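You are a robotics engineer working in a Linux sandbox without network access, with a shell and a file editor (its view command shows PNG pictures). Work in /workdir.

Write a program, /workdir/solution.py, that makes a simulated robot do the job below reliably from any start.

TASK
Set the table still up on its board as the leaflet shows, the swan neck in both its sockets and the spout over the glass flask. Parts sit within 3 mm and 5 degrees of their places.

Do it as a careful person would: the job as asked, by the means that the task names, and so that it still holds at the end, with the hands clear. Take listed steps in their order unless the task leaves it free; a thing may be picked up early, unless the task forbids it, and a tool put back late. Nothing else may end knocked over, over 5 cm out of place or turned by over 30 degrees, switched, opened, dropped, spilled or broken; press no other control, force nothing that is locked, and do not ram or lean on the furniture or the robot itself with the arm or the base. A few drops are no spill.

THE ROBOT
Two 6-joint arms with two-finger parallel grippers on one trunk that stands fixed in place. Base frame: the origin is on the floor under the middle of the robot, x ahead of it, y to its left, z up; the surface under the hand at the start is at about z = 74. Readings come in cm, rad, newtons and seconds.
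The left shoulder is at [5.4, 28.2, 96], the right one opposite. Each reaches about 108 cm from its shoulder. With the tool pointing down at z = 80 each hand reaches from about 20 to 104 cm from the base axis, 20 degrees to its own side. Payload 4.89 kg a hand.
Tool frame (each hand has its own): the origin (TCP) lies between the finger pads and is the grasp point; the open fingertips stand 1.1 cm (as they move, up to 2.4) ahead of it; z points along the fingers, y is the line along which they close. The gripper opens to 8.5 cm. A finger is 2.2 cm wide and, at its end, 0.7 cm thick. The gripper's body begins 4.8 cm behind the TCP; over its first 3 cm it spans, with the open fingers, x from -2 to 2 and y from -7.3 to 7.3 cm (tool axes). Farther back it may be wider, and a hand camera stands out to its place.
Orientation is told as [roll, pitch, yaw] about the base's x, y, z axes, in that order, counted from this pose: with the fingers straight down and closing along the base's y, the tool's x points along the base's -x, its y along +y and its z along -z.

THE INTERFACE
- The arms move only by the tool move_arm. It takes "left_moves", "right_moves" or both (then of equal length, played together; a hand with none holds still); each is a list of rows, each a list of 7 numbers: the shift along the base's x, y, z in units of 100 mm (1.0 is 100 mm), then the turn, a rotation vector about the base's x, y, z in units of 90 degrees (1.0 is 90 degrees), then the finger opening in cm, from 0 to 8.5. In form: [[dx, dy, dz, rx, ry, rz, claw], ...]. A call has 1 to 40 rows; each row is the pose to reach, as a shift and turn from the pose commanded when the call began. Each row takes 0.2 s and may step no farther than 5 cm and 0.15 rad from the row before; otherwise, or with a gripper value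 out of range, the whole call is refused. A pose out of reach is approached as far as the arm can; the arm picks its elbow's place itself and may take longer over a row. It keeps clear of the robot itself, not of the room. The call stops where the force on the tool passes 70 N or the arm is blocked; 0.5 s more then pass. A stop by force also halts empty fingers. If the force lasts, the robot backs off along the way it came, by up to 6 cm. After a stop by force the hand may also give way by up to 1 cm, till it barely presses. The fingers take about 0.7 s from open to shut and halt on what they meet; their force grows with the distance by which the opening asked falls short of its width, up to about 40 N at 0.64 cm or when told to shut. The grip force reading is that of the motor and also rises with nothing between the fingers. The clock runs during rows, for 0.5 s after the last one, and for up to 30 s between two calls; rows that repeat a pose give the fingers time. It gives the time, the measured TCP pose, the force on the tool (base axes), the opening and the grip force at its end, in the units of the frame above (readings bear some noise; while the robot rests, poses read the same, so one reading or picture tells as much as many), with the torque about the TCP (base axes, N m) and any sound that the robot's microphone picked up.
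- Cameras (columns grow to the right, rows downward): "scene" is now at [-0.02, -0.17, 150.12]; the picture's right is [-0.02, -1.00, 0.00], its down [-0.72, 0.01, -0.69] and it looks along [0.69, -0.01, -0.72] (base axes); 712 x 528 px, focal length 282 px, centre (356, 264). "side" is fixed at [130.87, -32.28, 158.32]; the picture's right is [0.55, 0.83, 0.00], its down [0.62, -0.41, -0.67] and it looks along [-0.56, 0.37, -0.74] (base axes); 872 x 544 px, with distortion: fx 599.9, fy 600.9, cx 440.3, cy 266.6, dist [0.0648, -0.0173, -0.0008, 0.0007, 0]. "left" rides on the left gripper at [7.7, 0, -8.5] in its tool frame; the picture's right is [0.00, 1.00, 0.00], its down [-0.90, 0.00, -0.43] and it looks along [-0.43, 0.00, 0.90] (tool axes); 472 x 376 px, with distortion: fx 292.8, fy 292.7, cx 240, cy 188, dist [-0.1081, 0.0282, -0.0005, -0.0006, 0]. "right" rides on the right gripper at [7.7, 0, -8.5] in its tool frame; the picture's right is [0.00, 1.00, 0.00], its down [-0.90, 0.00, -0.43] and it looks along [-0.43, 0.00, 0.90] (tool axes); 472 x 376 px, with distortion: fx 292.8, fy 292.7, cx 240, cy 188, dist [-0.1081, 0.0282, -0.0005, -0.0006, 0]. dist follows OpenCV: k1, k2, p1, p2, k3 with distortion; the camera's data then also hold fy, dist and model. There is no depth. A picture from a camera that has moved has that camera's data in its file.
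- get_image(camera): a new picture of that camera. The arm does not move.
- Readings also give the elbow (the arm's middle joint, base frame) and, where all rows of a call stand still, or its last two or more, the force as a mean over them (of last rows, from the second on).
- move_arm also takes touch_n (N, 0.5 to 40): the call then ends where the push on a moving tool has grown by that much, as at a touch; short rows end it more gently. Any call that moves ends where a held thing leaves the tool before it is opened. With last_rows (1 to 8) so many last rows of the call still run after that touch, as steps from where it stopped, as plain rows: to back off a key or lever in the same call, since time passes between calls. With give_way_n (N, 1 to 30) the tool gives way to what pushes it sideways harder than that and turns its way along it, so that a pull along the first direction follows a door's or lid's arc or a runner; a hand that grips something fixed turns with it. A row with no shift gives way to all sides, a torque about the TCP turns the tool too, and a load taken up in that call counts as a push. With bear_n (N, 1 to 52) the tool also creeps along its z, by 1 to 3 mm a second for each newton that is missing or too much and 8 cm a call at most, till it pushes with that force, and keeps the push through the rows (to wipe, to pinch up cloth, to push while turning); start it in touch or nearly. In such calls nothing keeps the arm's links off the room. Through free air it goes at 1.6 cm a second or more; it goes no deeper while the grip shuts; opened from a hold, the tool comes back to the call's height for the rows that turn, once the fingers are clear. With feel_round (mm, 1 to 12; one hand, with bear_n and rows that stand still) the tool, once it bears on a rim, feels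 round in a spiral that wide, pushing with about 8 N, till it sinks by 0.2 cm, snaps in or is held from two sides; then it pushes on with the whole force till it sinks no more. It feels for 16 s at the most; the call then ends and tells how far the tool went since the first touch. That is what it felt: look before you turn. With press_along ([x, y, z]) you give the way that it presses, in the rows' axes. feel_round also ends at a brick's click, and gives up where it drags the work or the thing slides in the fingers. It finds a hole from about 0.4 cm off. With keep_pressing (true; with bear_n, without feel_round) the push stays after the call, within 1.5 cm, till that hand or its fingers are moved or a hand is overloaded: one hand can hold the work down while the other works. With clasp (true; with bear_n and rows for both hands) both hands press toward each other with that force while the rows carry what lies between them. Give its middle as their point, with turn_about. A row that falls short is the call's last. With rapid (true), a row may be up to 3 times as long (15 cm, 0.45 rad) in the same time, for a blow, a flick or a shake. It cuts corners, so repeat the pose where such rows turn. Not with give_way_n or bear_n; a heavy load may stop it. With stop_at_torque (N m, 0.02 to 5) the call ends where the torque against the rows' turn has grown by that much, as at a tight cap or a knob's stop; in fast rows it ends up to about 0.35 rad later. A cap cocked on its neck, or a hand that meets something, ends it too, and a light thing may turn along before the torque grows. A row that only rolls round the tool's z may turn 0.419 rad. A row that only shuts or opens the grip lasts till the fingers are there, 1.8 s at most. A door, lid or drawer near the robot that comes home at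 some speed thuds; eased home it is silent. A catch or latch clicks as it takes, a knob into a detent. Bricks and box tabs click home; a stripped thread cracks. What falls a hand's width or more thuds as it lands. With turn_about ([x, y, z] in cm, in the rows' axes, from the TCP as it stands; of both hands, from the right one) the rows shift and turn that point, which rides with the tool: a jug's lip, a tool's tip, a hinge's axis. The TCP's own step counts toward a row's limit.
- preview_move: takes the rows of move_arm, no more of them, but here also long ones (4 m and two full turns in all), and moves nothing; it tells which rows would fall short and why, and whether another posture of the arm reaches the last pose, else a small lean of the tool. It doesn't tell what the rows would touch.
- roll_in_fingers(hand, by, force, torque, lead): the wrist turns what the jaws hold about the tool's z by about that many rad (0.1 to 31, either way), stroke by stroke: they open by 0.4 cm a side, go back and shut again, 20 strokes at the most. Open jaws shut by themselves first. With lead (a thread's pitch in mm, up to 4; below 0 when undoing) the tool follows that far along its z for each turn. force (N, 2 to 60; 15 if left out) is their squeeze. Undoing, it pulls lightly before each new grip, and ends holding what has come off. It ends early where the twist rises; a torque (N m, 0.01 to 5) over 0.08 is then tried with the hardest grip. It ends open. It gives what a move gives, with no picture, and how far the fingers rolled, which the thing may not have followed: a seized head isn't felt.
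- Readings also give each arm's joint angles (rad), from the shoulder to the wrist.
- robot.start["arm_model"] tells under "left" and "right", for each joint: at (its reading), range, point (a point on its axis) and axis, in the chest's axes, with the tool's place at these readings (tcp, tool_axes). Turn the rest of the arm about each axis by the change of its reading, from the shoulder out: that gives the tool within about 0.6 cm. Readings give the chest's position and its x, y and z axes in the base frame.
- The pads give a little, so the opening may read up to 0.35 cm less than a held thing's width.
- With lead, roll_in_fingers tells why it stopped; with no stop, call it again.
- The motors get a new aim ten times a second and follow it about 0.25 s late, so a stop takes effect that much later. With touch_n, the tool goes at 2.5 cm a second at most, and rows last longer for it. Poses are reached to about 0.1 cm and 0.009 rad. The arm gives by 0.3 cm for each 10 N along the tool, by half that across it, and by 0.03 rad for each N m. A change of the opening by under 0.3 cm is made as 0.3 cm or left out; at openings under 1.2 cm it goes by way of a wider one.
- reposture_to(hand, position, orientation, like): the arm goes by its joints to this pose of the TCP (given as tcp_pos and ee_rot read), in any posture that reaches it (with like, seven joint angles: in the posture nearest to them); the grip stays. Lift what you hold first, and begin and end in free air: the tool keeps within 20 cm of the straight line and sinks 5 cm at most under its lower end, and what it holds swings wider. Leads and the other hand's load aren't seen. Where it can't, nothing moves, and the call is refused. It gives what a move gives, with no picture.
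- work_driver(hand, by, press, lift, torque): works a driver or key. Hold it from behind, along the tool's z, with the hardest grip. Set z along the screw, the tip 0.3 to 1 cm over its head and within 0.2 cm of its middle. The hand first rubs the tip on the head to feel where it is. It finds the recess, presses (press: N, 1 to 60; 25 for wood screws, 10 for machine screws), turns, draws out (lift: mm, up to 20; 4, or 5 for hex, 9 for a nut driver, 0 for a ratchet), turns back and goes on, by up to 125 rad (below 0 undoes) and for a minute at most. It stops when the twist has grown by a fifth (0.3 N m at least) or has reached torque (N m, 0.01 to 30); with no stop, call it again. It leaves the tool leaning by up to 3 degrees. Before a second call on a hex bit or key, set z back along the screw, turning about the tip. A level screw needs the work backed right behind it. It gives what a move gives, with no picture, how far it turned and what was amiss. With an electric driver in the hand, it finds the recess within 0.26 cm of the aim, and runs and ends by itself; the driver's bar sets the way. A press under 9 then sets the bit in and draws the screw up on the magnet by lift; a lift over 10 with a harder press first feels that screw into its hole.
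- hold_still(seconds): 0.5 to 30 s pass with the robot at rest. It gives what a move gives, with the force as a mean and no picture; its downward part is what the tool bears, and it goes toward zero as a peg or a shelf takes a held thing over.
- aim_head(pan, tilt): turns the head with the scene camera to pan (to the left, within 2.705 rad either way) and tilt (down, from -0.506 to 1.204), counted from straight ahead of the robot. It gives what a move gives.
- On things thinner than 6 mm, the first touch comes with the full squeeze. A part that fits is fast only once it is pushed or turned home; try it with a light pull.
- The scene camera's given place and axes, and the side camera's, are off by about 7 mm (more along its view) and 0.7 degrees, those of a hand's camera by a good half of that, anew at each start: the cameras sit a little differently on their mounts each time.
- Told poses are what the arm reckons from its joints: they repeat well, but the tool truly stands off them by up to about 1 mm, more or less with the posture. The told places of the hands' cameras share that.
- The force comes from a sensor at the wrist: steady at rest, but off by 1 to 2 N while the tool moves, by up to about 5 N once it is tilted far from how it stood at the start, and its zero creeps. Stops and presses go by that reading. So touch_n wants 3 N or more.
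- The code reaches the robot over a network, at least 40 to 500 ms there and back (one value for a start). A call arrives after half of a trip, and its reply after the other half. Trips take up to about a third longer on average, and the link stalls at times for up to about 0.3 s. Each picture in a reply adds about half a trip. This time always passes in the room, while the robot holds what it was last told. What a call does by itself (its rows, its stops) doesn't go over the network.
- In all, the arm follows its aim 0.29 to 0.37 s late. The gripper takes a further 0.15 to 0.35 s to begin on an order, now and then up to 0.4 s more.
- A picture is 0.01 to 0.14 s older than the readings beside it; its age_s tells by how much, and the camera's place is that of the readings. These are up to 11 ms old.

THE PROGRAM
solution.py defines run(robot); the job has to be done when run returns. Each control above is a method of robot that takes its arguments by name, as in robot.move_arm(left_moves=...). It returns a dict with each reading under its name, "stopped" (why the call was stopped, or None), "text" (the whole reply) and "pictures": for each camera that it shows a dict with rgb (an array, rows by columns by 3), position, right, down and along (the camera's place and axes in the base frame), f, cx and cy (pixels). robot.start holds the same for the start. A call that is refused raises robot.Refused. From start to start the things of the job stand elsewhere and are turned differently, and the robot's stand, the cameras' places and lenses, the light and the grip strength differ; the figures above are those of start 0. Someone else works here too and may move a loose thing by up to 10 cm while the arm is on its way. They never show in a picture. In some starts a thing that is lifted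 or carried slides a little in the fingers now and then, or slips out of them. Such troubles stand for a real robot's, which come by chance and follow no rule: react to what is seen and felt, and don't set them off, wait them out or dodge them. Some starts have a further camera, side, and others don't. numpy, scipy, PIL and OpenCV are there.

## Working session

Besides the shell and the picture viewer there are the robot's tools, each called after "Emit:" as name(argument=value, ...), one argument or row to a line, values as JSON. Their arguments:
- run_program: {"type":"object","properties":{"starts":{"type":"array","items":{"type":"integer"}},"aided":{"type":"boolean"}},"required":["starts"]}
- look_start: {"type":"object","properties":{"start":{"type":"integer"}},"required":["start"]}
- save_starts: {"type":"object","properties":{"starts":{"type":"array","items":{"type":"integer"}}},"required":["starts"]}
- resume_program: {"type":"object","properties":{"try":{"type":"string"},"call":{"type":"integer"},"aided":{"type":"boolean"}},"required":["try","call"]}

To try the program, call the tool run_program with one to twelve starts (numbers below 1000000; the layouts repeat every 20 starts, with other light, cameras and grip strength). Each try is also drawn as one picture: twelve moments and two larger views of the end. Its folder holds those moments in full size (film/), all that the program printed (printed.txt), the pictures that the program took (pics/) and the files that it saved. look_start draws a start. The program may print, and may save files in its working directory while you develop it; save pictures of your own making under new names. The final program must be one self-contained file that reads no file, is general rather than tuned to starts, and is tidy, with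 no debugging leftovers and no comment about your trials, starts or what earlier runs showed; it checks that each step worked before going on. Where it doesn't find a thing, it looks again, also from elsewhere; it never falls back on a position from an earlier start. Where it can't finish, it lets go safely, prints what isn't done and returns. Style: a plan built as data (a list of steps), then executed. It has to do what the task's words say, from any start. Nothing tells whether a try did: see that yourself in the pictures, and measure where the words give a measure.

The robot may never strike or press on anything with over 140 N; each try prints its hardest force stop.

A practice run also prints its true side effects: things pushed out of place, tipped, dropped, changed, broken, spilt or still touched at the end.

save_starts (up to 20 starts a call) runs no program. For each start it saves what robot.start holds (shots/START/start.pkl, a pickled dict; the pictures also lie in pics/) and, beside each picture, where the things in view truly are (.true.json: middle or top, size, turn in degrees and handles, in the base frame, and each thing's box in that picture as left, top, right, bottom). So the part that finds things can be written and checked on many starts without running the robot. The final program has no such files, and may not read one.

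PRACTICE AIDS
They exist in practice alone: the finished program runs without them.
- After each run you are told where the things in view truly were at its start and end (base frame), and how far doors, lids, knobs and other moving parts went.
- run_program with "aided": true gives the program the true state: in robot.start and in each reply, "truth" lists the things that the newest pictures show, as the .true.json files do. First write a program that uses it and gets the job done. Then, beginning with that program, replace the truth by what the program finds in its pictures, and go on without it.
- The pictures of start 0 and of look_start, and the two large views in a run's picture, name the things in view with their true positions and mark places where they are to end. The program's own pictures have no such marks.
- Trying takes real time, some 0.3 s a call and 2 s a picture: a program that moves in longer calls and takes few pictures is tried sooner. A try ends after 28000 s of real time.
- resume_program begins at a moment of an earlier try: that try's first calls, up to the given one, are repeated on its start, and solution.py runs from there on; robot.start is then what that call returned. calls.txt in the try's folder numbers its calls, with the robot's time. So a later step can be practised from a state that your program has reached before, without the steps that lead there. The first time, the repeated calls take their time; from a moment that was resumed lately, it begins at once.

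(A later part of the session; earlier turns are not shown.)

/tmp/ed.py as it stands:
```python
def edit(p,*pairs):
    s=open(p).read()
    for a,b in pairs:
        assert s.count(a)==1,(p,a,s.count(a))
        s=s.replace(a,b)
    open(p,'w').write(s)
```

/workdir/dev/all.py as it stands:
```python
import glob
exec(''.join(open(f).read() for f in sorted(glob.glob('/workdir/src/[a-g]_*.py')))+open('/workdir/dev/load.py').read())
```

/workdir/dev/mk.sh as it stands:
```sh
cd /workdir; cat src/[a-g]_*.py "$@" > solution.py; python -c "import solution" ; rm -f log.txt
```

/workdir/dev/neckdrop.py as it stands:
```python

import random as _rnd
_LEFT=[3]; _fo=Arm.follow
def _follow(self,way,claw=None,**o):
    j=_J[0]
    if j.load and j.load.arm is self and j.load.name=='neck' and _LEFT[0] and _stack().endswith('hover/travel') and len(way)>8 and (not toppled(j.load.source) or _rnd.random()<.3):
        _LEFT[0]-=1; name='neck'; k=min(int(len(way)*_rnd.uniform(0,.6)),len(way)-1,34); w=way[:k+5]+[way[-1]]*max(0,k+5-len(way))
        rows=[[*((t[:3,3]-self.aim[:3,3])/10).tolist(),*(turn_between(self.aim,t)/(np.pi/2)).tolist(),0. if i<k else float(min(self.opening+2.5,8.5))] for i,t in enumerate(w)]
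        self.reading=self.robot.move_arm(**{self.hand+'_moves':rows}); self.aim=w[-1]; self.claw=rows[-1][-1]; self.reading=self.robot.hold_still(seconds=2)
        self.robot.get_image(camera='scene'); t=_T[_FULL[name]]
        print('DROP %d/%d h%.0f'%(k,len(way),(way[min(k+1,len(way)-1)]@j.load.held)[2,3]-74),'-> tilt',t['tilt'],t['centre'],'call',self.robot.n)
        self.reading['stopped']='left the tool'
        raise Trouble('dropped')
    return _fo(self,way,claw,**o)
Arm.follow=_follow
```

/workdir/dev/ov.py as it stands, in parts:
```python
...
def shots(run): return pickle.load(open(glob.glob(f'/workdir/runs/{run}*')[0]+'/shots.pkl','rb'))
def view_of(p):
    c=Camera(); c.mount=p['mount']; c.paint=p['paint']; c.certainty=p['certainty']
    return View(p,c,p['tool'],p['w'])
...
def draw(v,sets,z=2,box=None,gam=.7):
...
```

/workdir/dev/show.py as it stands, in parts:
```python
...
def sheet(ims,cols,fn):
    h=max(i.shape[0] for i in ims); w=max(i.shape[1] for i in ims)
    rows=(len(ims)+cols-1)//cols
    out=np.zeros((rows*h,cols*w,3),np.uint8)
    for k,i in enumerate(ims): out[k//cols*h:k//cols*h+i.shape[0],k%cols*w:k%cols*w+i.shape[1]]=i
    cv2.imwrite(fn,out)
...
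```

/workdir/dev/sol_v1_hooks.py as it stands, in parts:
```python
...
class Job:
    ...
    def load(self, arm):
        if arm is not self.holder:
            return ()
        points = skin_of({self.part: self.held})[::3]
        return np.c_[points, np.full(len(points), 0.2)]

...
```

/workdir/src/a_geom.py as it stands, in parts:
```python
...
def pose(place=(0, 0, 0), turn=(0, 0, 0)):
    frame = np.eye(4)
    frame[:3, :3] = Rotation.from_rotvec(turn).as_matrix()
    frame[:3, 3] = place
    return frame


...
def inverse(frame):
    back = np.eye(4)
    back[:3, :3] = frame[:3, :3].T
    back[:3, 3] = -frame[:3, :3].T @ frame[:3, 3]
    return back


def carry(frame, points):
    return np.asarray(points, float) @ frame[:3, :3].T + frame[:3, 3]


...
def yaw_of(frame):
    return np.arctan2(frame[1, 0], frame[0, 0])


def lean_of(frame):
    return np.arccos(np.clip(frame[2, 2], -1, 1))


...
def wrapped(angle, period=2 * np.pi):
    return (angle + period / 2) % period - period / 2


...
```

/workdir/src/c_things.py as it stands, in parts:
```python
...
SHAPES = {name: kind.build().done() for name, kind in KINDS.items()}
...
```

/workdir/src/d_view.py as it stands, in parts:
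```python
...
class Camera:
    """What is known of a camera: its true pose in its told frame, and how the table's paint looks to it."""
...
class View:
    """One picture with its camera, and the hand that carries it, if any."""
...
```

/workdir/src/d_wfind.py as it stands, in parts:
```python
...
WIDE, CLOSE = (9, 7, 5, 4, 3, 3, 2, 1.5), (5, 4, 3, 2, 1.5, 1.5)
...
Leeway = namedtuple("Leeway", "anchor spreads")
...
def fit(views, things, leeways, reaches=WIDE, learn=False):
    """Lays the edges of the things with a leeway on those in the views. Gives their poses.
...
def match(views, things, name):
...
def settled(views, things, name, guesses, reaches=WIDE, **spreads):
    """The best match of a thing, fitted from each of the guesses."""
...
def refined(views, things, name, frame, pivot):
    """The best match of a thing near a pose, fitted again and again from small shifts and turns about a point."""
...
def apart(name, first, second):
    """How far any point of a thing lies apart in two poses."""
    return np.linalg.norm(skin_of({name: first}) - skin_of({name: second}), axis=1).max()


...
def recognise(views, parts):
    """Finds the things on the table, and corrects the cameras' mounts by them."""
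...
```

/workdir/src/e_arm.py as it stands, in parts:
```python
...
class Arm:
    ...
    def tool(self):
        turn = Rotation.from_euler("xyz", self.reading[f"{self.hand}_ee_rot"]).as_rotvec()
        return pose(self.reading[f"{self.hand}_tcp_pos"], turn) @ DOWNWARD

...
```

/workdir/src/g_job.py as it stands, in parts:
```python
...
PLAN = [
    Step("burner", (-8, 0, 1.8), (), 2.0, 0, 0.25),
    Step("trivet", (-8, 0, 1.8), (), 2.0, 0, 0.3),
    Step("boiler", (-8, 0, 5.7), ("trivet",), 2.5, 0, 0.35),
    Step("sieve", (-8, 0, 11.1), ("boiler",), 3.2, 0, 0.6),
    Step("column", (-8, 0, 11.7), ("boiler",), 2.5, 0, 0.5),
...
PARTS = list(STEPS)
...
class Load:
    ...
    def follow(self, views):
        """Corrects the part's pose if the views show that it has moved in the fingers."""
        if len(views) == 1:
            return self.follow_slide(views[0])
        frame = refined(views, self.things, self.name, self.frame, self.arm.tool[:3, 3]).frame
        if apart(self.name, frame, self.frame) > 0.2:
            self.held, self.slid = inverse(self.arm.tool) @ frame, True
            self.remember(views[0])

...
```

View /workdir/dev/a.png

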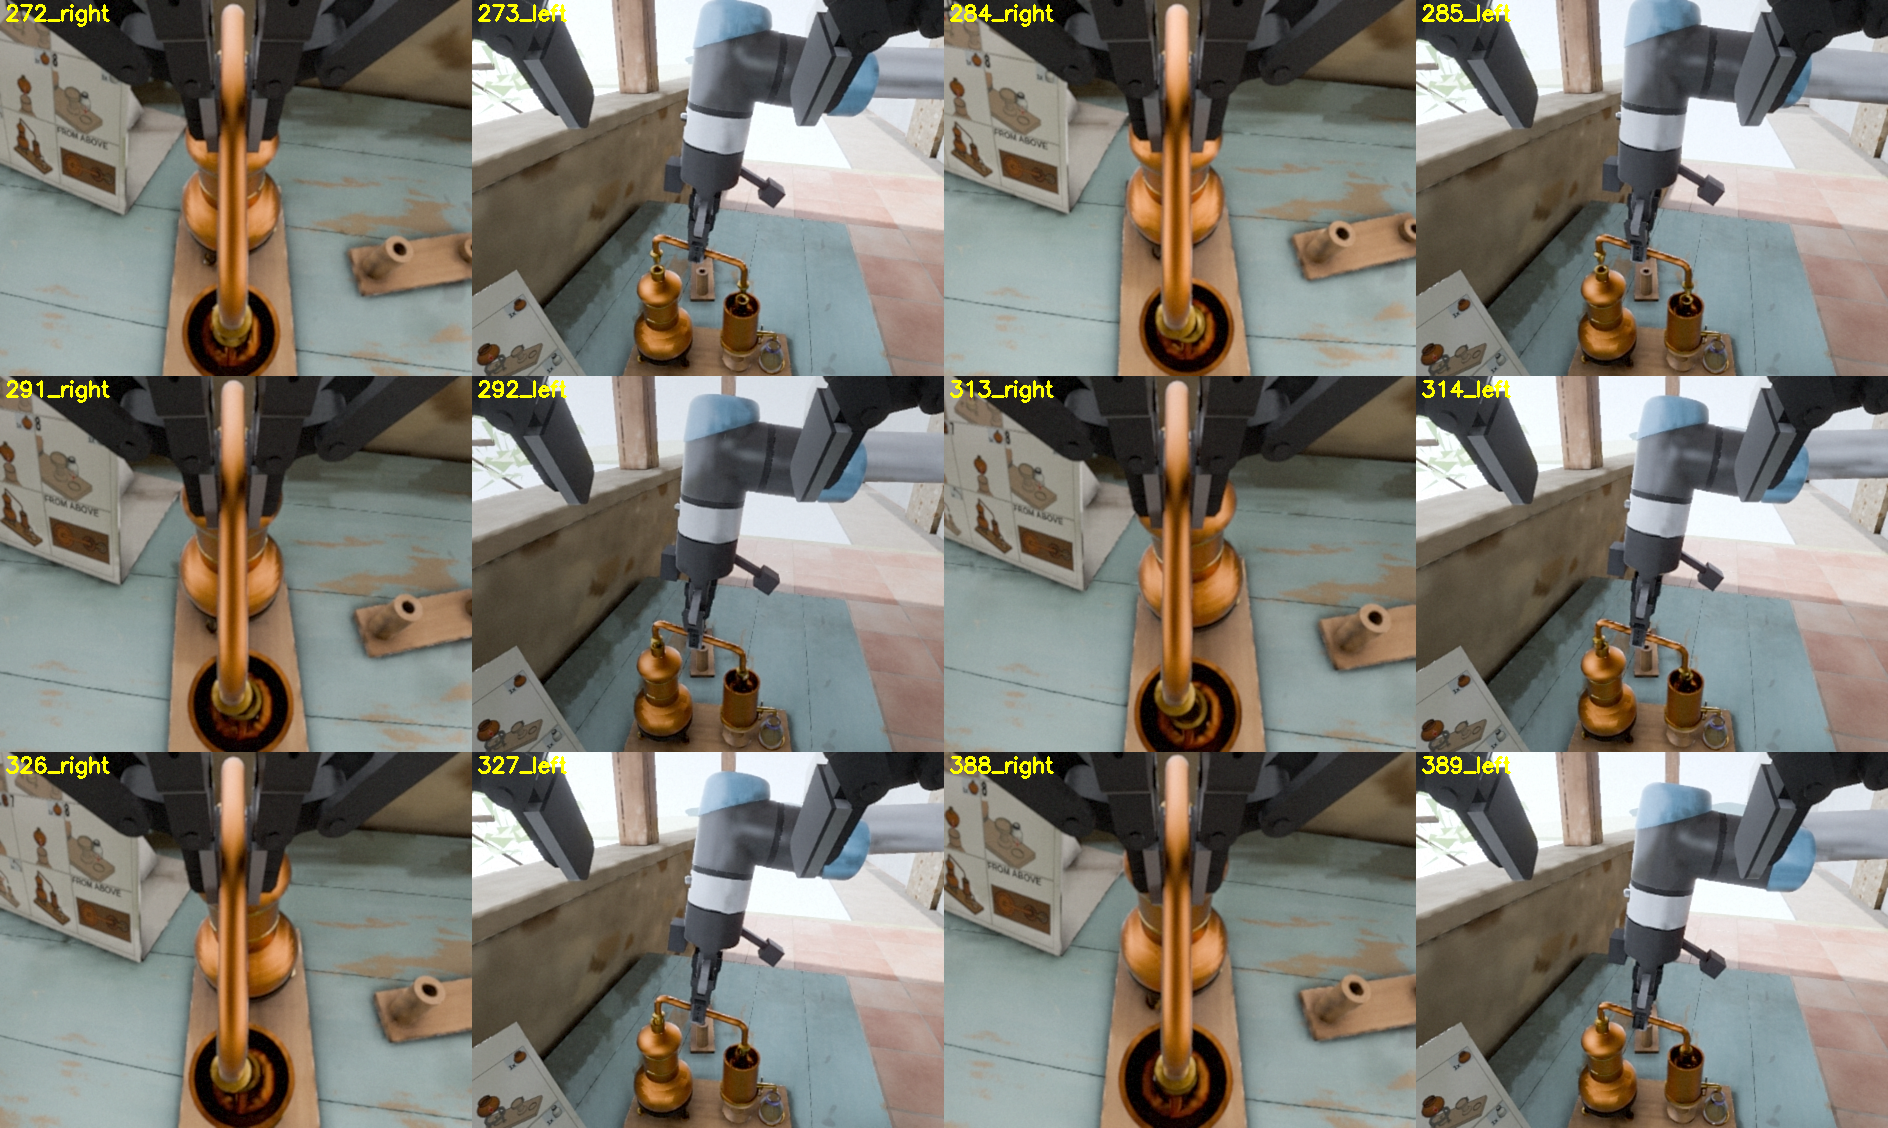

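```bash
cd /workdir && cat /tmp/t19.py; cat dev/load.py; cat runs/025_start40/pics/272_right.json; ls runs/025_start40/pics | head -50 | tr '\n' ' '; grep -h "NOTE watch" runs/02[46]*/log.txt | awk '{$1="";print}' | tr '\n' ';' | cut -c1-6000
```

```text
exec(open('dev/ov.py').read())
def centre(f):
    return carry(f,SHAPES['neck'].middle)
for run in sorted(glob.glob('runs/0*_*')):
    try: S=pickle.load(open(run+'/shots.pkl','rb'))
    except Exception: continue
    for i,p in enumerate(S[:-1]):
        if p.get('tag','').endswith('show') and S[i+1]['tag'].endswith('show') and p['part']=='neck' and p['cam']!=S[i+1]['cam'] and 'paint' in p:
            t=[t for t in S[i+1]['truth'] if t['name']=='swan neck pipe'][0]
            V=[view_of(q) for q in S[i:i+2]]; f0=p['tool']@p['held']; t0=time.time()
            m=refined(V,p['things'],'neck',f0,p['tool'][:3,3]); 
            d=lambda f:'%s y%.1f t%.1f'%(np.round(centre(f)-t['centre'],2),np.degrees(wrapped(yaw_of(f)-np.radians(t['yaw']))),np.degrees(lean_of(f)))
            print(run[5:],i,'t%d'%t['tilt'],'before',d(f0),'after',d(m.frame),'e%.2f'%m.edges,'%.1fs'%(time.time()-t0),flush=True)
print(SHAPES['neck'].middle)
import pickle,glob,json,sys,time,os
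sys.path.insert(0,'/workdir/dev'); from show import sheet
FULL=dict(burner='spirit burner',sieve='brass sieve',trivet='iron trivet',boiler='copper boiler',column='copper column',dome='onion dome',flask='glass flask',cooler='copper cooler',neck='swan neck pipe',rest='pipe rest',board='still board',leaflet='leaflet')
SHORT={v:k for k,v in FULL.items()}
def trueframe(t):
    k=SHORT[t['name']]; y=np.radians(t['yaw']); c=np.array([*t['centre'][:2],t['foot_top_z'][0]])
    if k=='cooler': c[:2]-=1.72*np.array([np.cos(y),np.sin(y)])
    return pose(c,UP*y)
def layout(s):
    T={}
    for f in glob.glob(f'/workdir/shots/{s%20}/pics/*.true.json'):
        for t in json.load(open(f))['things']:
            if t['name'] in SHORT: T[SHORT[t['name']]]=trueframe(t)
    return T
SURV={int(d.split('start')[1]):d for d in glob.glob('/workdir/runs/00[678]_start*')}
def survey(s): return pickle.load(open(SURV[s]+'/shots.pkl','rb'))
{"position": [77.05, -12.19, 107.91], "right": [-0.1468, 0.9891, -0.0035], "down": [0.8245, 0.1243, 0.5521], "along": [0.5466, 0.0781, -0.8337], "f": 292.8, "cx": 240.0, "cy": 188.0, "fy": 292.7, "dist": [-0.1081, 0.0282, -0.0005, -0.0006, 0], "model": "radial", "age_s": 0.116}000_left.json 000_left.png 000_right.json 000_right.png 000_scene.json 000_scene.png 000_side.json 000_side.png 006_scene.json 006_scene.png 008_left.json 008_left.png 011_left.json 011_left.png 013_left.json 013_left.png 016_left.json 016_left.png 018_left.json 018_left.png 021_left.json 021_left.png 023_left.json 023_left.png 027_right.json 027_right.png 030_right.json 030_right.png 032_right.json 032_right.png 035_right.json 035_right.png 037_right.json 037_right.png 040_right.json 040_right.png 042_right.json 042_right.png 047_right.json 047_right.png 049_right.json 049_right.png 053_right.json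 053_right.png 056_right.json 056_right.png 060_right.json 060_right.png 065_right.json 065_right.png  watch 2 [0.11, 0.05, -0.06] y0.8 t3.0 2; watch 2 [0.1, -0.02, -0.15] y0.4 t0.4 1; watch 2 [0.07, 0.01, -0.15] y-0.1 t0.1 1; watch 2 [-0.05, 0.12, -0.02] y0.8 t1.9 3; watch 2 [-0.03, 0.05, -0.03] y0.8 t0.4 2; watch 2 [0.09, 0.09, -0.09] y-0.2 t3.6 3; watch 2 [-0.0, 0.1, -0.04] y0.2 t1.6 2; watch 2 [0.02, 0.07, -0.02] y0.0 t1.3 1; watch 2 [0.12, 0.0, -0.07] y-0.1 t2.8 1; watch 2 [0.11, 0.01, -0.07] y0.1 t2.8 1; watch 2 [0.09, 0.02, -0.05] y0.7 t4.2 4; watch 2 [-0.03, 0.04, -0.07] y-1.3 t2.8 1; watch 2 [0.04, 0.07, -0.07] y0.3 t3.0 2; watch 2 [0.08, 0.03, -0.05] y1.1 t0.1 1; watch 2 [0.01, 0.06, -0.1] y0.7 t2.9 2; watch 2 [-0.21, 0.2, 0.35] y-0.8 t4.3 2; watch 2 [0.08, 0.12, -0.02] y0.4 t3.2 3; watch 2 [0.09, 0.07, -0.09] y1.0 t0.2 1; watch 2 [0.02, 0.05, -0.05] y0.5 t7.0 7; watch 2 [-0.09, -0.04, -0.01] y0.7 t2.6 3; watch 2 [-0.1, 0.01, -0.1] y0.6 t0.2 1; watch 2 [-0.08, 0.06, -0.05] y0.6 t0.1 1; watch 2 [0.05, -0.02, 0.09] y-0.5 t0.7 0; watch 2 [0.03, -0.09, -0.01] y-0.3 t1.2 0; watch 2 [0.02, -0.06, -0.11] y1.1 t3.4 1; watch 2 [0.05, -0.03, -0.1] y1.2 t0.1 2; watch 2 [-0.08, -0.0, -0.17] y1.7 t2.5 2; watch 2 [0.01, 0.08, -0.04] y0.2 t0.3 0; watch 2 [-0.01, 0.04, -0.09] y0.2 t0.2 1; watch 2 [-0.09, 0.11, 0.01] y0.7 t1.5 0;
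```

```bash
cd /workdir && cat > /tmp/rep.py <<'EOF'
import sys; A=sys.argv; __name__='x'
exec(open('/workdir/dev/ov.py').read())
_p=shots('026_start40')[30]; _v=view_of(_p); HE=inverse(_p['tool'])@_v.told
def load_run(run):
    d=f'/workdir/runs/{run}/pics/'; cams={k:Camera() for k in('left','right','scene')}; V={}
    for f in sorted(glob.glob(d+'*.png')):
        n,c=os.path.basename(f)[:-4].split('_'); n=int(n)
        if n==0: continue
        p=json.load(open(f[:-4]+'.json')); p['rgb']=cv2.imread(f)[...,::-1].copy()
        v=View(p,cams[c]); v.hand=c
        if c!='scene': v.tool=v.told@inverse(HE)
        V[n]=v
    return V,cams
EOF
cat > /tmp/t23.py <<'EOF'
exec(open('/tmp/rep.py').read())
V,cams=load_run('025_start40'); ks=sorted(V)
T=recognise([V[k] for k in ks[:15]],PARTS)
for k in (263,): V[k].opening=3.2
for k in ks:
    if 266<=k<=341 and V[k].hand=='right': V[k].opening=1.1
held=inverse(V[266].tool)@T['neck']
things={k:T[k] for k in('board','rest','leaflet')}; things.update({s.part:T['board']@pose(s.seat) for s in PLAN[:-1]})
held=inverse(V[266].tool)@fit([V[266]],T,{'neck':Leeway(pose(V[266].tool[:3,3]),np.array([.05,.05,.02,0,0,.02]))},CLOSE)['neck']
pickle.dump((T,things,held,{k:(c.mount,c.paint) for k,c in cams.items()}),open('/tmp/r40.pkl','wb'))
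for a in (272,275,278,281,284,291,294,297,300,304,307,313,316,319,326):
    W=[V[a],V[a+1]]; f=V[a].tool@held; m0=[match([w],{**things,'neck':f},'neck') for w in W]
    m=refined(W,things,'neck',f,V[a].tool[:3,3]); m1=[match([w],{**things,'neck':m.frame},'neck') for w in W]
    d=inverse(f)@m.frame
    print(a,'before',[(round(q.edges,2),q.points) for q in m0],'after',[(round(q.edges,2),q.points) for q in m1],'apart %.2f'%apart('neck',f,m.frame),np.round(np.degrees(Rotation.from_matrix(d[:3,:3]).as_rotvec()),1),flush=True)
    if a==275:
        sheet([draw(w,[({**things,'neck':g},c)],3,b) for w,b in zip(W,((140,0,340,376),(180,0,380,200))) for g,c in((f,(0,255,0)),(m.frame,(0,0,255)))],4,'dev/a.png')
EOF
python /tmp/t23.py
```

```text
272 before [(np.float64(0.46), 227), (np.float64(0.63), 177)] after [(np.float64(0.46), 217), (np.float64(0.66), 168)] apart 1.06 [6.3 2.3 0.6]
275 before [(np.float64(0.44), 227), (np.float64(0.63), 162)] after [(np.float64(0.56), 235), (np.float64(0.73), 163)] apart 0.19 [ 1.5  0.4 -0.3]
278 before [(np.float64(0.43), 231), (np.float64(0.63), 165)] after [(np.float64(0.57), 237), (np.float64(0.77), 154)] apart 0.21 [ 1.4  0.1 -0.3]
281 before [(np.float64(0.48), 232), (np.float64(0.62), 158)] after [(np.float64(0.53), 225), (np.float64(0.68), 160)] apart 0.25 [-0.   0.6  0.2]
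284 before [(np.float64(0.43), 229), (np.float64(0.6), 171)] after [(np.float64(0.53), 235), (np.float64(0.71), 168)] apart 0.42 [ 3.4 -0.  -0.6]
291 before [(np.float64(0.4), 229), (np.float64(0.66), 150)] after [(np.float64(0.52), 246), (np.float64(0.72), 154)] apart 0.30 [-0.7  0.8  1.2]
294 before [(np.float64(0.4), 230), (np.float64(0.6), 171)] after [(np.float64(0.5), 237), (np.float64(0.71), 177)] apart 0.31 [-0.6  0.7  1.1]
297 before [(np.float64(0.44), 228), (np.float64(0.64), 171)] after [(np.float64(0.56), 230), (np.float64(0.76), 168)] apart 0.17 [ 1.   0.2 -0.1]
300 before [(np.float64(0.42), 227), (np.float64(0.62), 170)] after [(np.float64(0.49), 248), (np.float64(0.72), 168)] apart 0.29 [-0.7  0.4  1. ]
304 before [(np.float64(0.46), 228), (np.float64(0.58), 164)] after [(np.float64(0.53), 234), (np.float64(0.69), 164)] apart 0.27 [0.  0.5 0.4]
307 before [(np.float64(0.47), 226), (np.float64(0.64), 160)] after [(np.float64(0.53), 239), (np.float64(0.73), 170)] apart 0.32 [-0.5  0.8  0.7]
313 before [(np.float64(0.44), 228), (np.float64(0.6), 158)] after [(np.float64(0.53), 237), (np.float64(0.72), 172)] apart 0.24 [-0.7 -0.   0.7]
316 before [(np.float64(0.47), 231), (np.float64(0.6), 160)] after [(np.float64(0.52), 243), (np.float64(0.7), 168)] apart 0.28 [-0.9  0.1  0.9]
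319 before [(np.float64(0.46), 230), (np.float64(0.61), 159)] after [(np.float64(0.51), 244), (np.float64(0.7), 171)] apart 0.27 [-0.9 -0.1  0.8]
326 before [(np.float64(0.45), 225), (np.float64(0.63), 157)] after [(np.float64(0.53), 238), (np.float64(0.72), 160)] apart 0.27 [-0.6  0.5  0.8]
```

View /workdir/dev/a.png

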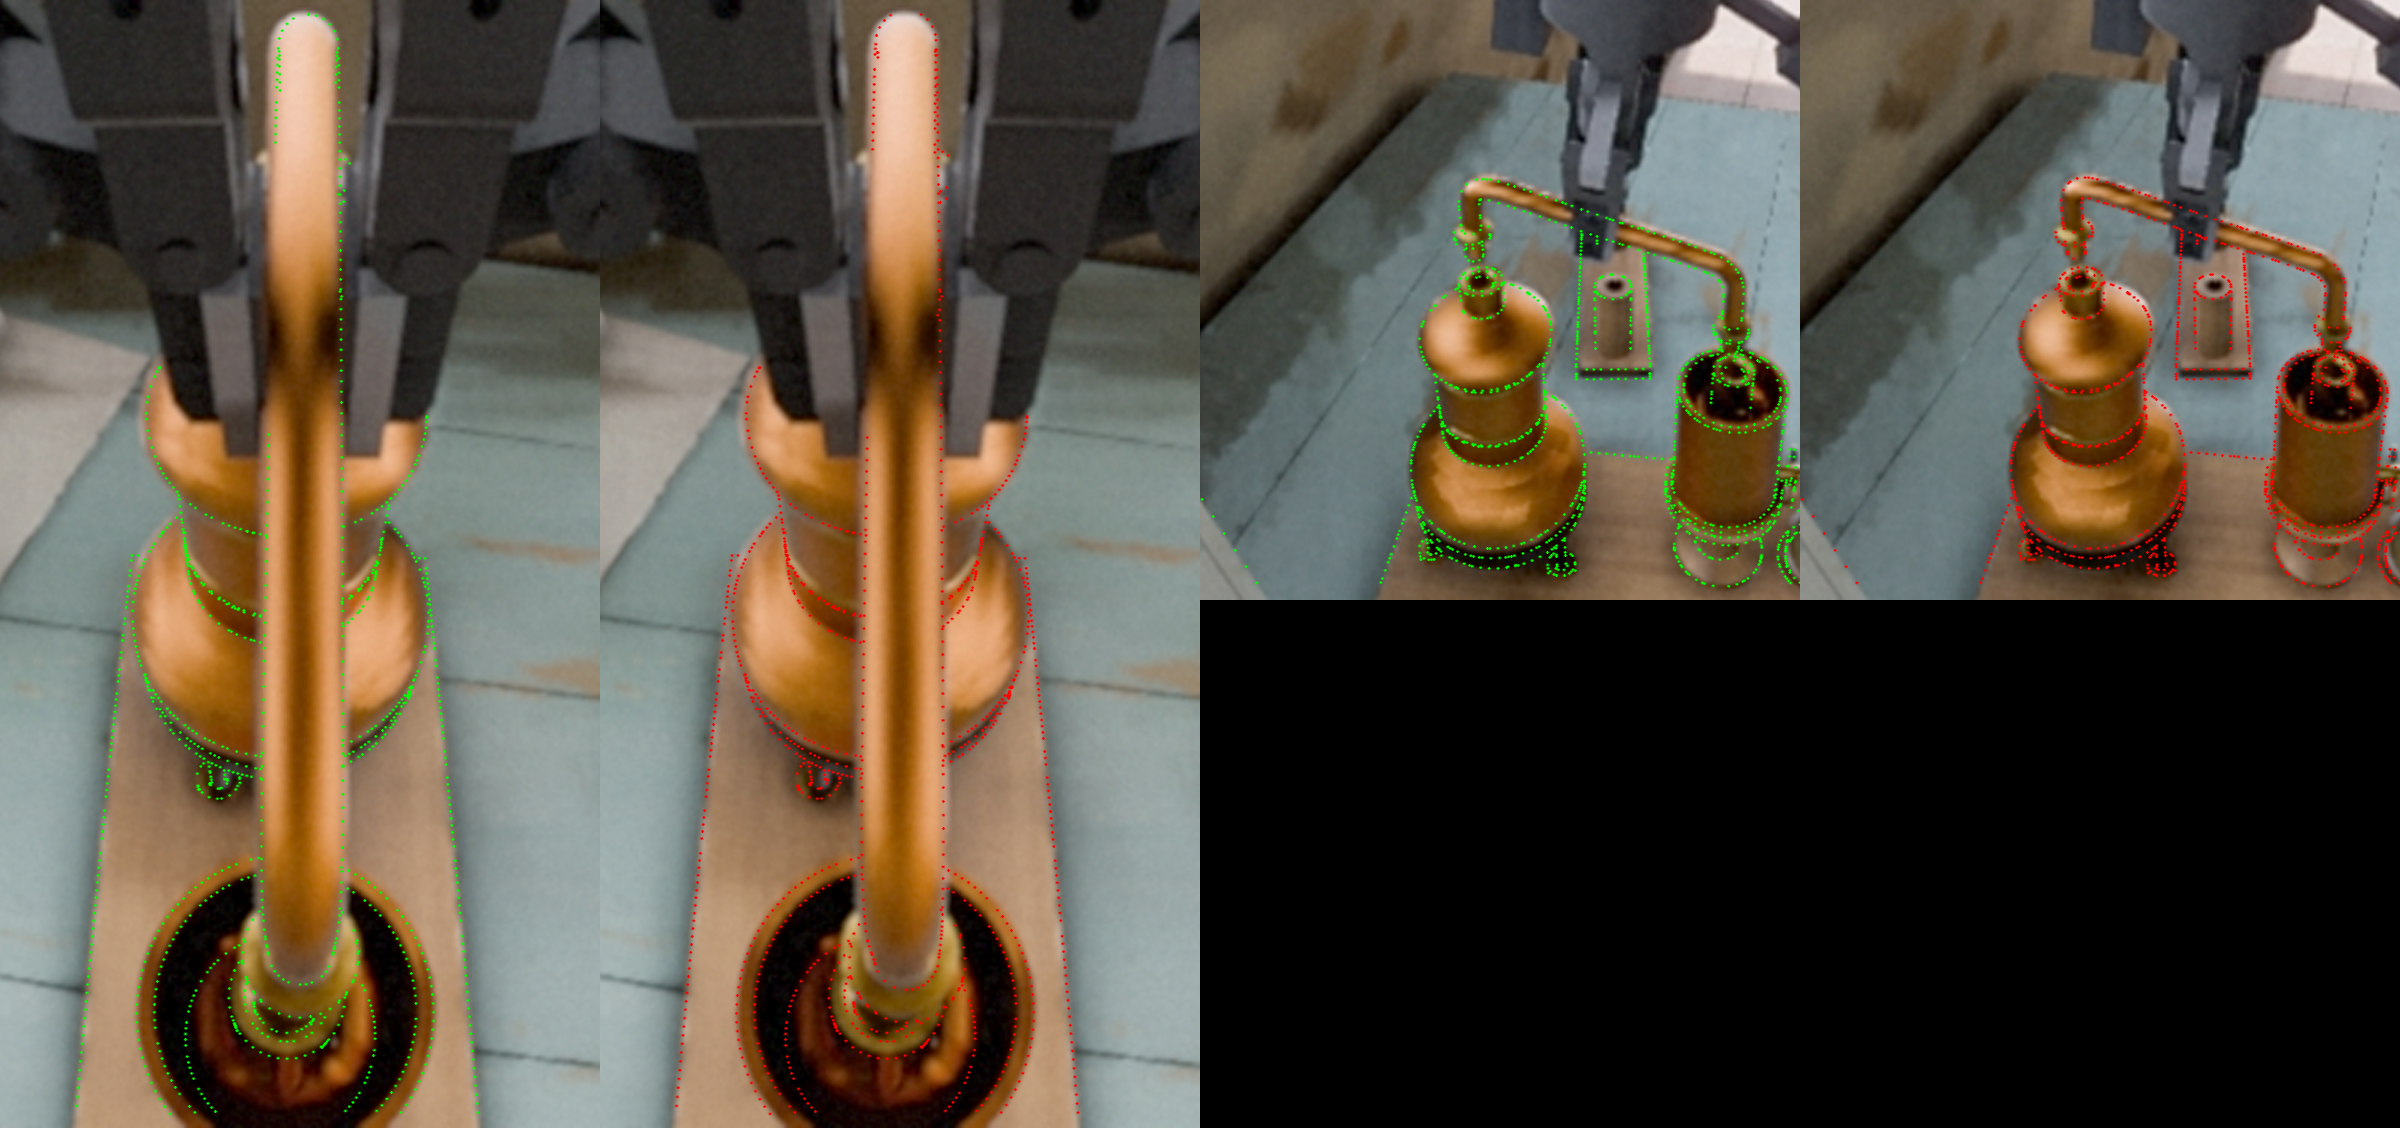

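```bash
cd /workdir && cat > /tmp/t24.py <<'EOF'
exec(open('/tmp/rep.py').read())
def pairs():
    V,cams=load_run('025_start40'); T,things,held,C=pickle.load(open('/tmp/r40.pkl','rb'))
    for k,c in cams.items(): c.mount,c.paint=C[k]
    for a in (272,275,278,281,284,291,294,297,300,304,307,313,316,319,326):
        V[a].opening=1.1
        yield '025_40 %d'%a,[V[a],V[a+1]],things,V[a].tool@held,None
    del V
    for run in sorted(glob.glob('runs/02[1-9]_*')):
        try: S=pickle.load(open(run+'/shots.pkl','rb'))
        except Exception: continue
        for i,p in enumerate(S[:-1]):
            q=S[i+1]
            if p.get('tag','').endswith(('show','watch')) and q['tag']==p['tag'] and p['part']=='neck' and p['cam']!=q['cam'] and p['held'] is not None and p['w']<2 and q['call']-p['call']<=4:
                t=[t for t in q['truth'] if t['name']=='swan neck pipe']
                if t: yield '%s %d'%(run[5:].replace('start',''),i),[view_of(p),view_of(q)],p['things'],p['tool']@p['held'],t[0]
if 'x' in A:
  for tag,W,things,f,t in pairs():
    d=lambda g:('%.2f y%.1f t%.1f'%(np.linalg.norm(carry(g,SHAPES['neck'].middle)-t['centre']),np.degrees(wrapped(yaw_of(g)-np.radians(t['yaw']))),np.degrees(lean_of(g))) if t else '')+' ap%.2f'%apart('neck',f,g)
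    near=settled(W,things,'neck',[f],CLOSE[2:],height=1.0,lean=0.3); far=refined(W,things,'neck',f,W[0].tool[:3,3])
    print(tag,'t%s'%(t and t['tilt']),'|',d(f)[:-7],'| near',d(near.frame),'e%.2f %.0f'%(near.edges,near.evidence),'| far',d(far.frame),'e%.2f %.0f'%(far.edges,far.evidence),flush=True)
EOF
timeout 570 python /tmp/t24.py x
```

```text
025_40 272 tNone |  | near  ap0.10 e0.61 81 | far  ap1.06 e0.56 61
025_40 275 tNone |  | near  ap0.16 e0.60 81 | far  ap0.19 e0.64 95
025_40 278 tNone |  | near  ap0.17 e0.62 84 | far  ap0.21 e0.65 99
025_40 281 tNone |  | near  ap0.15 e0.62 89 | far  ap0.25 e0.60 77
025_40 284 tNone |  | near  ap0.12 e0.58 70 | far  ap0.42 e0.61 86
025_40 291 tNone |  | near  ap0.12 e0.60 78 | far  ap0.30 e0.60 82
025_40 294 tNone |  | near  ap0.18 e0.57 67 | far  ap0.31 e0.60 83
025_40 297 tNone |  | near  ap0.15 e0.62 83 | far  ap0.17 e0.66 102
025_40 300 tNone |  | near  ap0.20 e0.61 85 | far  ap0.29 e0.59 79
025_40 304 tNone |  | near  ap0.19 e0.62 89 | far  ap0.27 e0.60 80
025_40 307 tNone |  | near  ap0.18 e0.63 93 | far  ap0.32 e0.62 91
025_40 313 tNone |  | near  ap0.13 e0.61 83 | far  ap0.24 e0.62 89
025_40 316 tNone |  | near  ap0.11 e0.64 95 | far  ap0.28 e0.60 82
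025_40 319 tNone |  | near  ap0.15 e0.61 82 | far  ap0.27 e0.60 82
025_40 326 tNone |  | near  ap0.13 e0.63 92 | far  ap0.27 e0.61 86
023_25 114 t0 | 1.07 y0.4 t0.1 | near 0.92 y0.8 t0.8 ap0.21 e0.38 -9 | far 0.12 y0.5 t0.7 ap1.05 e0.66 100
023_25 118 t7 | 1.43 y0.1 t0.3 | near 1.41 y-0.6 t0.4 ap0.17 e0.37 -12 | far 0.20 y-0.5 t6.0 ap2.04 e0.67 102
023_25 122 t4 | 1.27 y-0.2 t0.3 | near 1.24 y-0.5 t1.3 ap0.19 e0.36 -13 | far 0.22 y-0.9 t4.0 ap1.71 e0.66 95
024_21 105 t2 | 0.25 y-1.5 t0.2 | near 0.21 y-2.2 t1.5 ap0.13 e0.41 4 | far 0.14 y0.8 t3.0 ap0.57 e0.65 75
024_21 107 t1 | 0.18 y0.4 t0.4 | near 0.12 y-0.0 t0.4 ap0.14 e0.65 73 | far 0.11 y0.1 t0.4 ap0.13 e0.68 82
024_21 109 t1 | 0.16 y-0.1 t0.1 | near 0.17 y-0.4 t1.4 ap0.14 e0.71 71 | far 0.25 y0.3 t1.3 ap0.18 e0.78 84
024_25 120 t3 | 0.23 y0.9 t0.2 | near 0.18 y1.0 t0.8 ap0.17 e0.76 128 | far 0.14 y0.8 t1.9 ap0.29 e0.78 136
024_25 122 t2 | 0.06 y0.8 t0.4 | near 0.09 y0.7 t0.5 ap0.04 e0.78 132 | far 0.06 y0.3 t2.1 ap0.14 e0.79 136
024_25 138 t3 | 0.07 y2.1 t0.3 | near 0.12 y0.8 t3.0 ap0.22 e0.72 115 | far 0.15 y-0.2 t3.6 ap0.37 e0.76 132
024_25 140 t2 | 0.34 y-0.9 t2.0 | near 0.25 y-1.6 t3.8 ap0.21 e0.56 57 | far 0.10 y0.2 t1.6 ap0.60 e0.79 135
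024_25 142 t1 | 0.08 y0.0 t1.3 | near 0.07 y-0.2 t1.2 ap0.11 e0.77 134 | far 0.07 y-0.4 t1.8 ap0.19 e0.78 135
024_25 144 t1 | 0.10 y0.4 t0.3 | near 0.10 y0.5 t0.6 ap0.05 e0.77 128 | far 0.14 y-0.1 t2.8 ap0.26 e0.77 130
024_25 146 t1 | 0.13 y0.1 t2.8 | near 0.14 y-0.1 t2.8 ap0.04 e0.78 131 | far 0.15 y-0.1 t2.9 ap0.04 e0.78 133
024_25 154 t4 | 0.35 y-1.1 t0.2 | near 0.27 y0.4 t1.4 ap0.27 e0.55 41 | far 0.10 y0.7 t4.2 ap0.52 e0.63 62
024_25 156 t1 | 0.10 y0.4 t0.1 | near 0.11 y0.5 t0.3 ap0.05 e0.64 60 | far 0.08 y-1.3 t2.8 ap0.26 e0.67 70
024_25 158 t2 | 0.08 y-1.5 t0.1 | near 0.10 y-0.8 t1.6 ap0.12 e0.66 68 | far 0.11 y0.3 t3.0 ap0.30 e0.68 74
024_25 160 t1 | 0.10 y1.1 t0.1 | near 0.08 y1.4 t0.1 ap0.07 e0.66 67 | far 0.11 y2.0 t0.8 ap0.17 e0.65 68
024_27 104 t2 | 0.65 y2.6 t0.4 | near 0.64 y2.4 t0.5 ap0.11 e0.35 -13 | far 0.11 y0.7 t2.9 ap1.05 e0.71 86
024_27 106 t2 | 0.07 y0.9 t0.3 | near 0.05 y0.4 t1.2 ap0.11 e0.73 87 | far 0.46 y-0.8 t4.3 ap0.69 e0.71 88
024_27 108 t3 | 0.52 y-1.3 t0.1 | near 0.50 y-1.5 t0.3 ap0.08 e0.70 80 | far 0.15 y0.4 t3.2 ap0.72 e0.69 81
024_27 110 t1 | 0.15 y1.0 t0.2 | near 0.08 y0.8 t0.7 ap0.11 e0.73 91 | far 0.03 y0.5 t0.5 ap0.17 e0.75 97
024_27 132 t7 | 1.30 y-8.9 t0.3 | near 1.27 y-9.3 t2.6 ap0.21 e0.30 -33 | far 0.07 y0.5 t7.0 ap2.83 e0.74 122
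024_27 134 t3 | 0.16 y0.8 t0.2 | near 0.16 y0.5 t1.5 ap0.15 e0.48 28 | far 0.09 y0.7 t2.6 ap0.34 e0.70 109
024_27 136 t1 | 0.14 y0.6 t0.2 | near 0.14 y0.2 t0.8 ap0.07 e0.72 117 | far 0.14 y0.2 t0.8 ap0.07 e0.72 121
024_27 138 t1 | 0.11 y0.6 t0.1 | near 0.11 y0.4 t0.5 ap0.05 e0.72 90 | far 0.10 y0.2 t0.8 ap0.09 e0.70 86
024_30 105 t0 | 0.14 y-0.0 t0.1 | near 0.05 y-0.1 t0.4 ap0.16 e0.60 81 | far 0.10 y-0.5 t0.7 ap0.28 e0.66 103
024_30 107 t0 | 0.11 y0.0 t0.2 | near 0.10 y-0.3 t0.7 ap0.10 e0.63 89 | far 0.10 y-0.3 t1.2 ap0.24 e0.64 85
024_32 113 t1 | 0.28 y1.9 t0.1 | near 0.24 y1.5 t1.3 ap0.22 e0.53 51 | far 0.12 y1.1 t3.4 ap0.62 e0.68 116
024_32 115 t2 | 0.12 y1.2 t0.1 | near 0.12 y1.1 t0.5 ap0.05 e0.67 111 | far 0.12 y1.1 t0.5 ap0.05 e0.67 111
024_32 117 t2 | 0.19 y1.2 t0.2 | near 0.19 y0.9 t0.5 ap0.06 e0.78 106 | far 0.19 y1.7 t2.5 ap0.32 e0.75 113
026_40 85 t0 | 0.23 y0.4 t0.4 | near 0.13 y0.2 t0.3 ap0.19 e0.59 76 | far 0.09 y0.2 t0.3 ap0.25 e0.59 76
026_40 87 t1 | 0.10 y0.2 t0.2 | near 0.08 y0.2 t0.4 ap0.04 e0.61 84 | far 0.13 y0.8 t0.7 ap0.15 e0.59 77
026_40 89 t0 | 0.04 y-0.2 t0.3 | near 0.05 y-0.1 t0.3 ap0.09 e0.58 67 | far 0.15 y0.7 t1.5 ap0.23 e0.58 64
```

```bash
cd /workdir && cat > /tmp/e4.py <<'EOF'
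exec(open('/tmp/ed.py').read())
edit('src/g_job.py',
('''        frame = refined(views, self.things, self.name, self.frame, self.arm.tool[:3, 3]).frame
        if apart(self.name, frame, self.frame) > 0.2:
            self.held, self.slid = inverse(self.arm.tool) @ frame, True
''','''        kept = settled(views, self.things, self.name, [self.frame], CLOSE[2:], height=1.0, lean=0.3)
        found = refined(views, self.things, self.name, self.frame, self.arm.tool[:3, 3])
        if found.evidence > kept.evidence + 20:
            self.held, self.slid = inverse(self.arm.tool) @ found.frame, True
'''))
EOF
python /tmp/e4.py; sed -i 's/k=min(int(len(way)\*_rnd.uniform(0,.6)),len(way)-1,34)/k=min(_rnd.choice([3,4,5,6,7,9,11,13,15]),len(way)-1)/; s/_LEFT=\[3\]/_LEFT=[2]/' dev/neckdrop.py; sh dev/mk.sh dev/hooks.py dev/neckdrop.py
```

```text
(no output)
```

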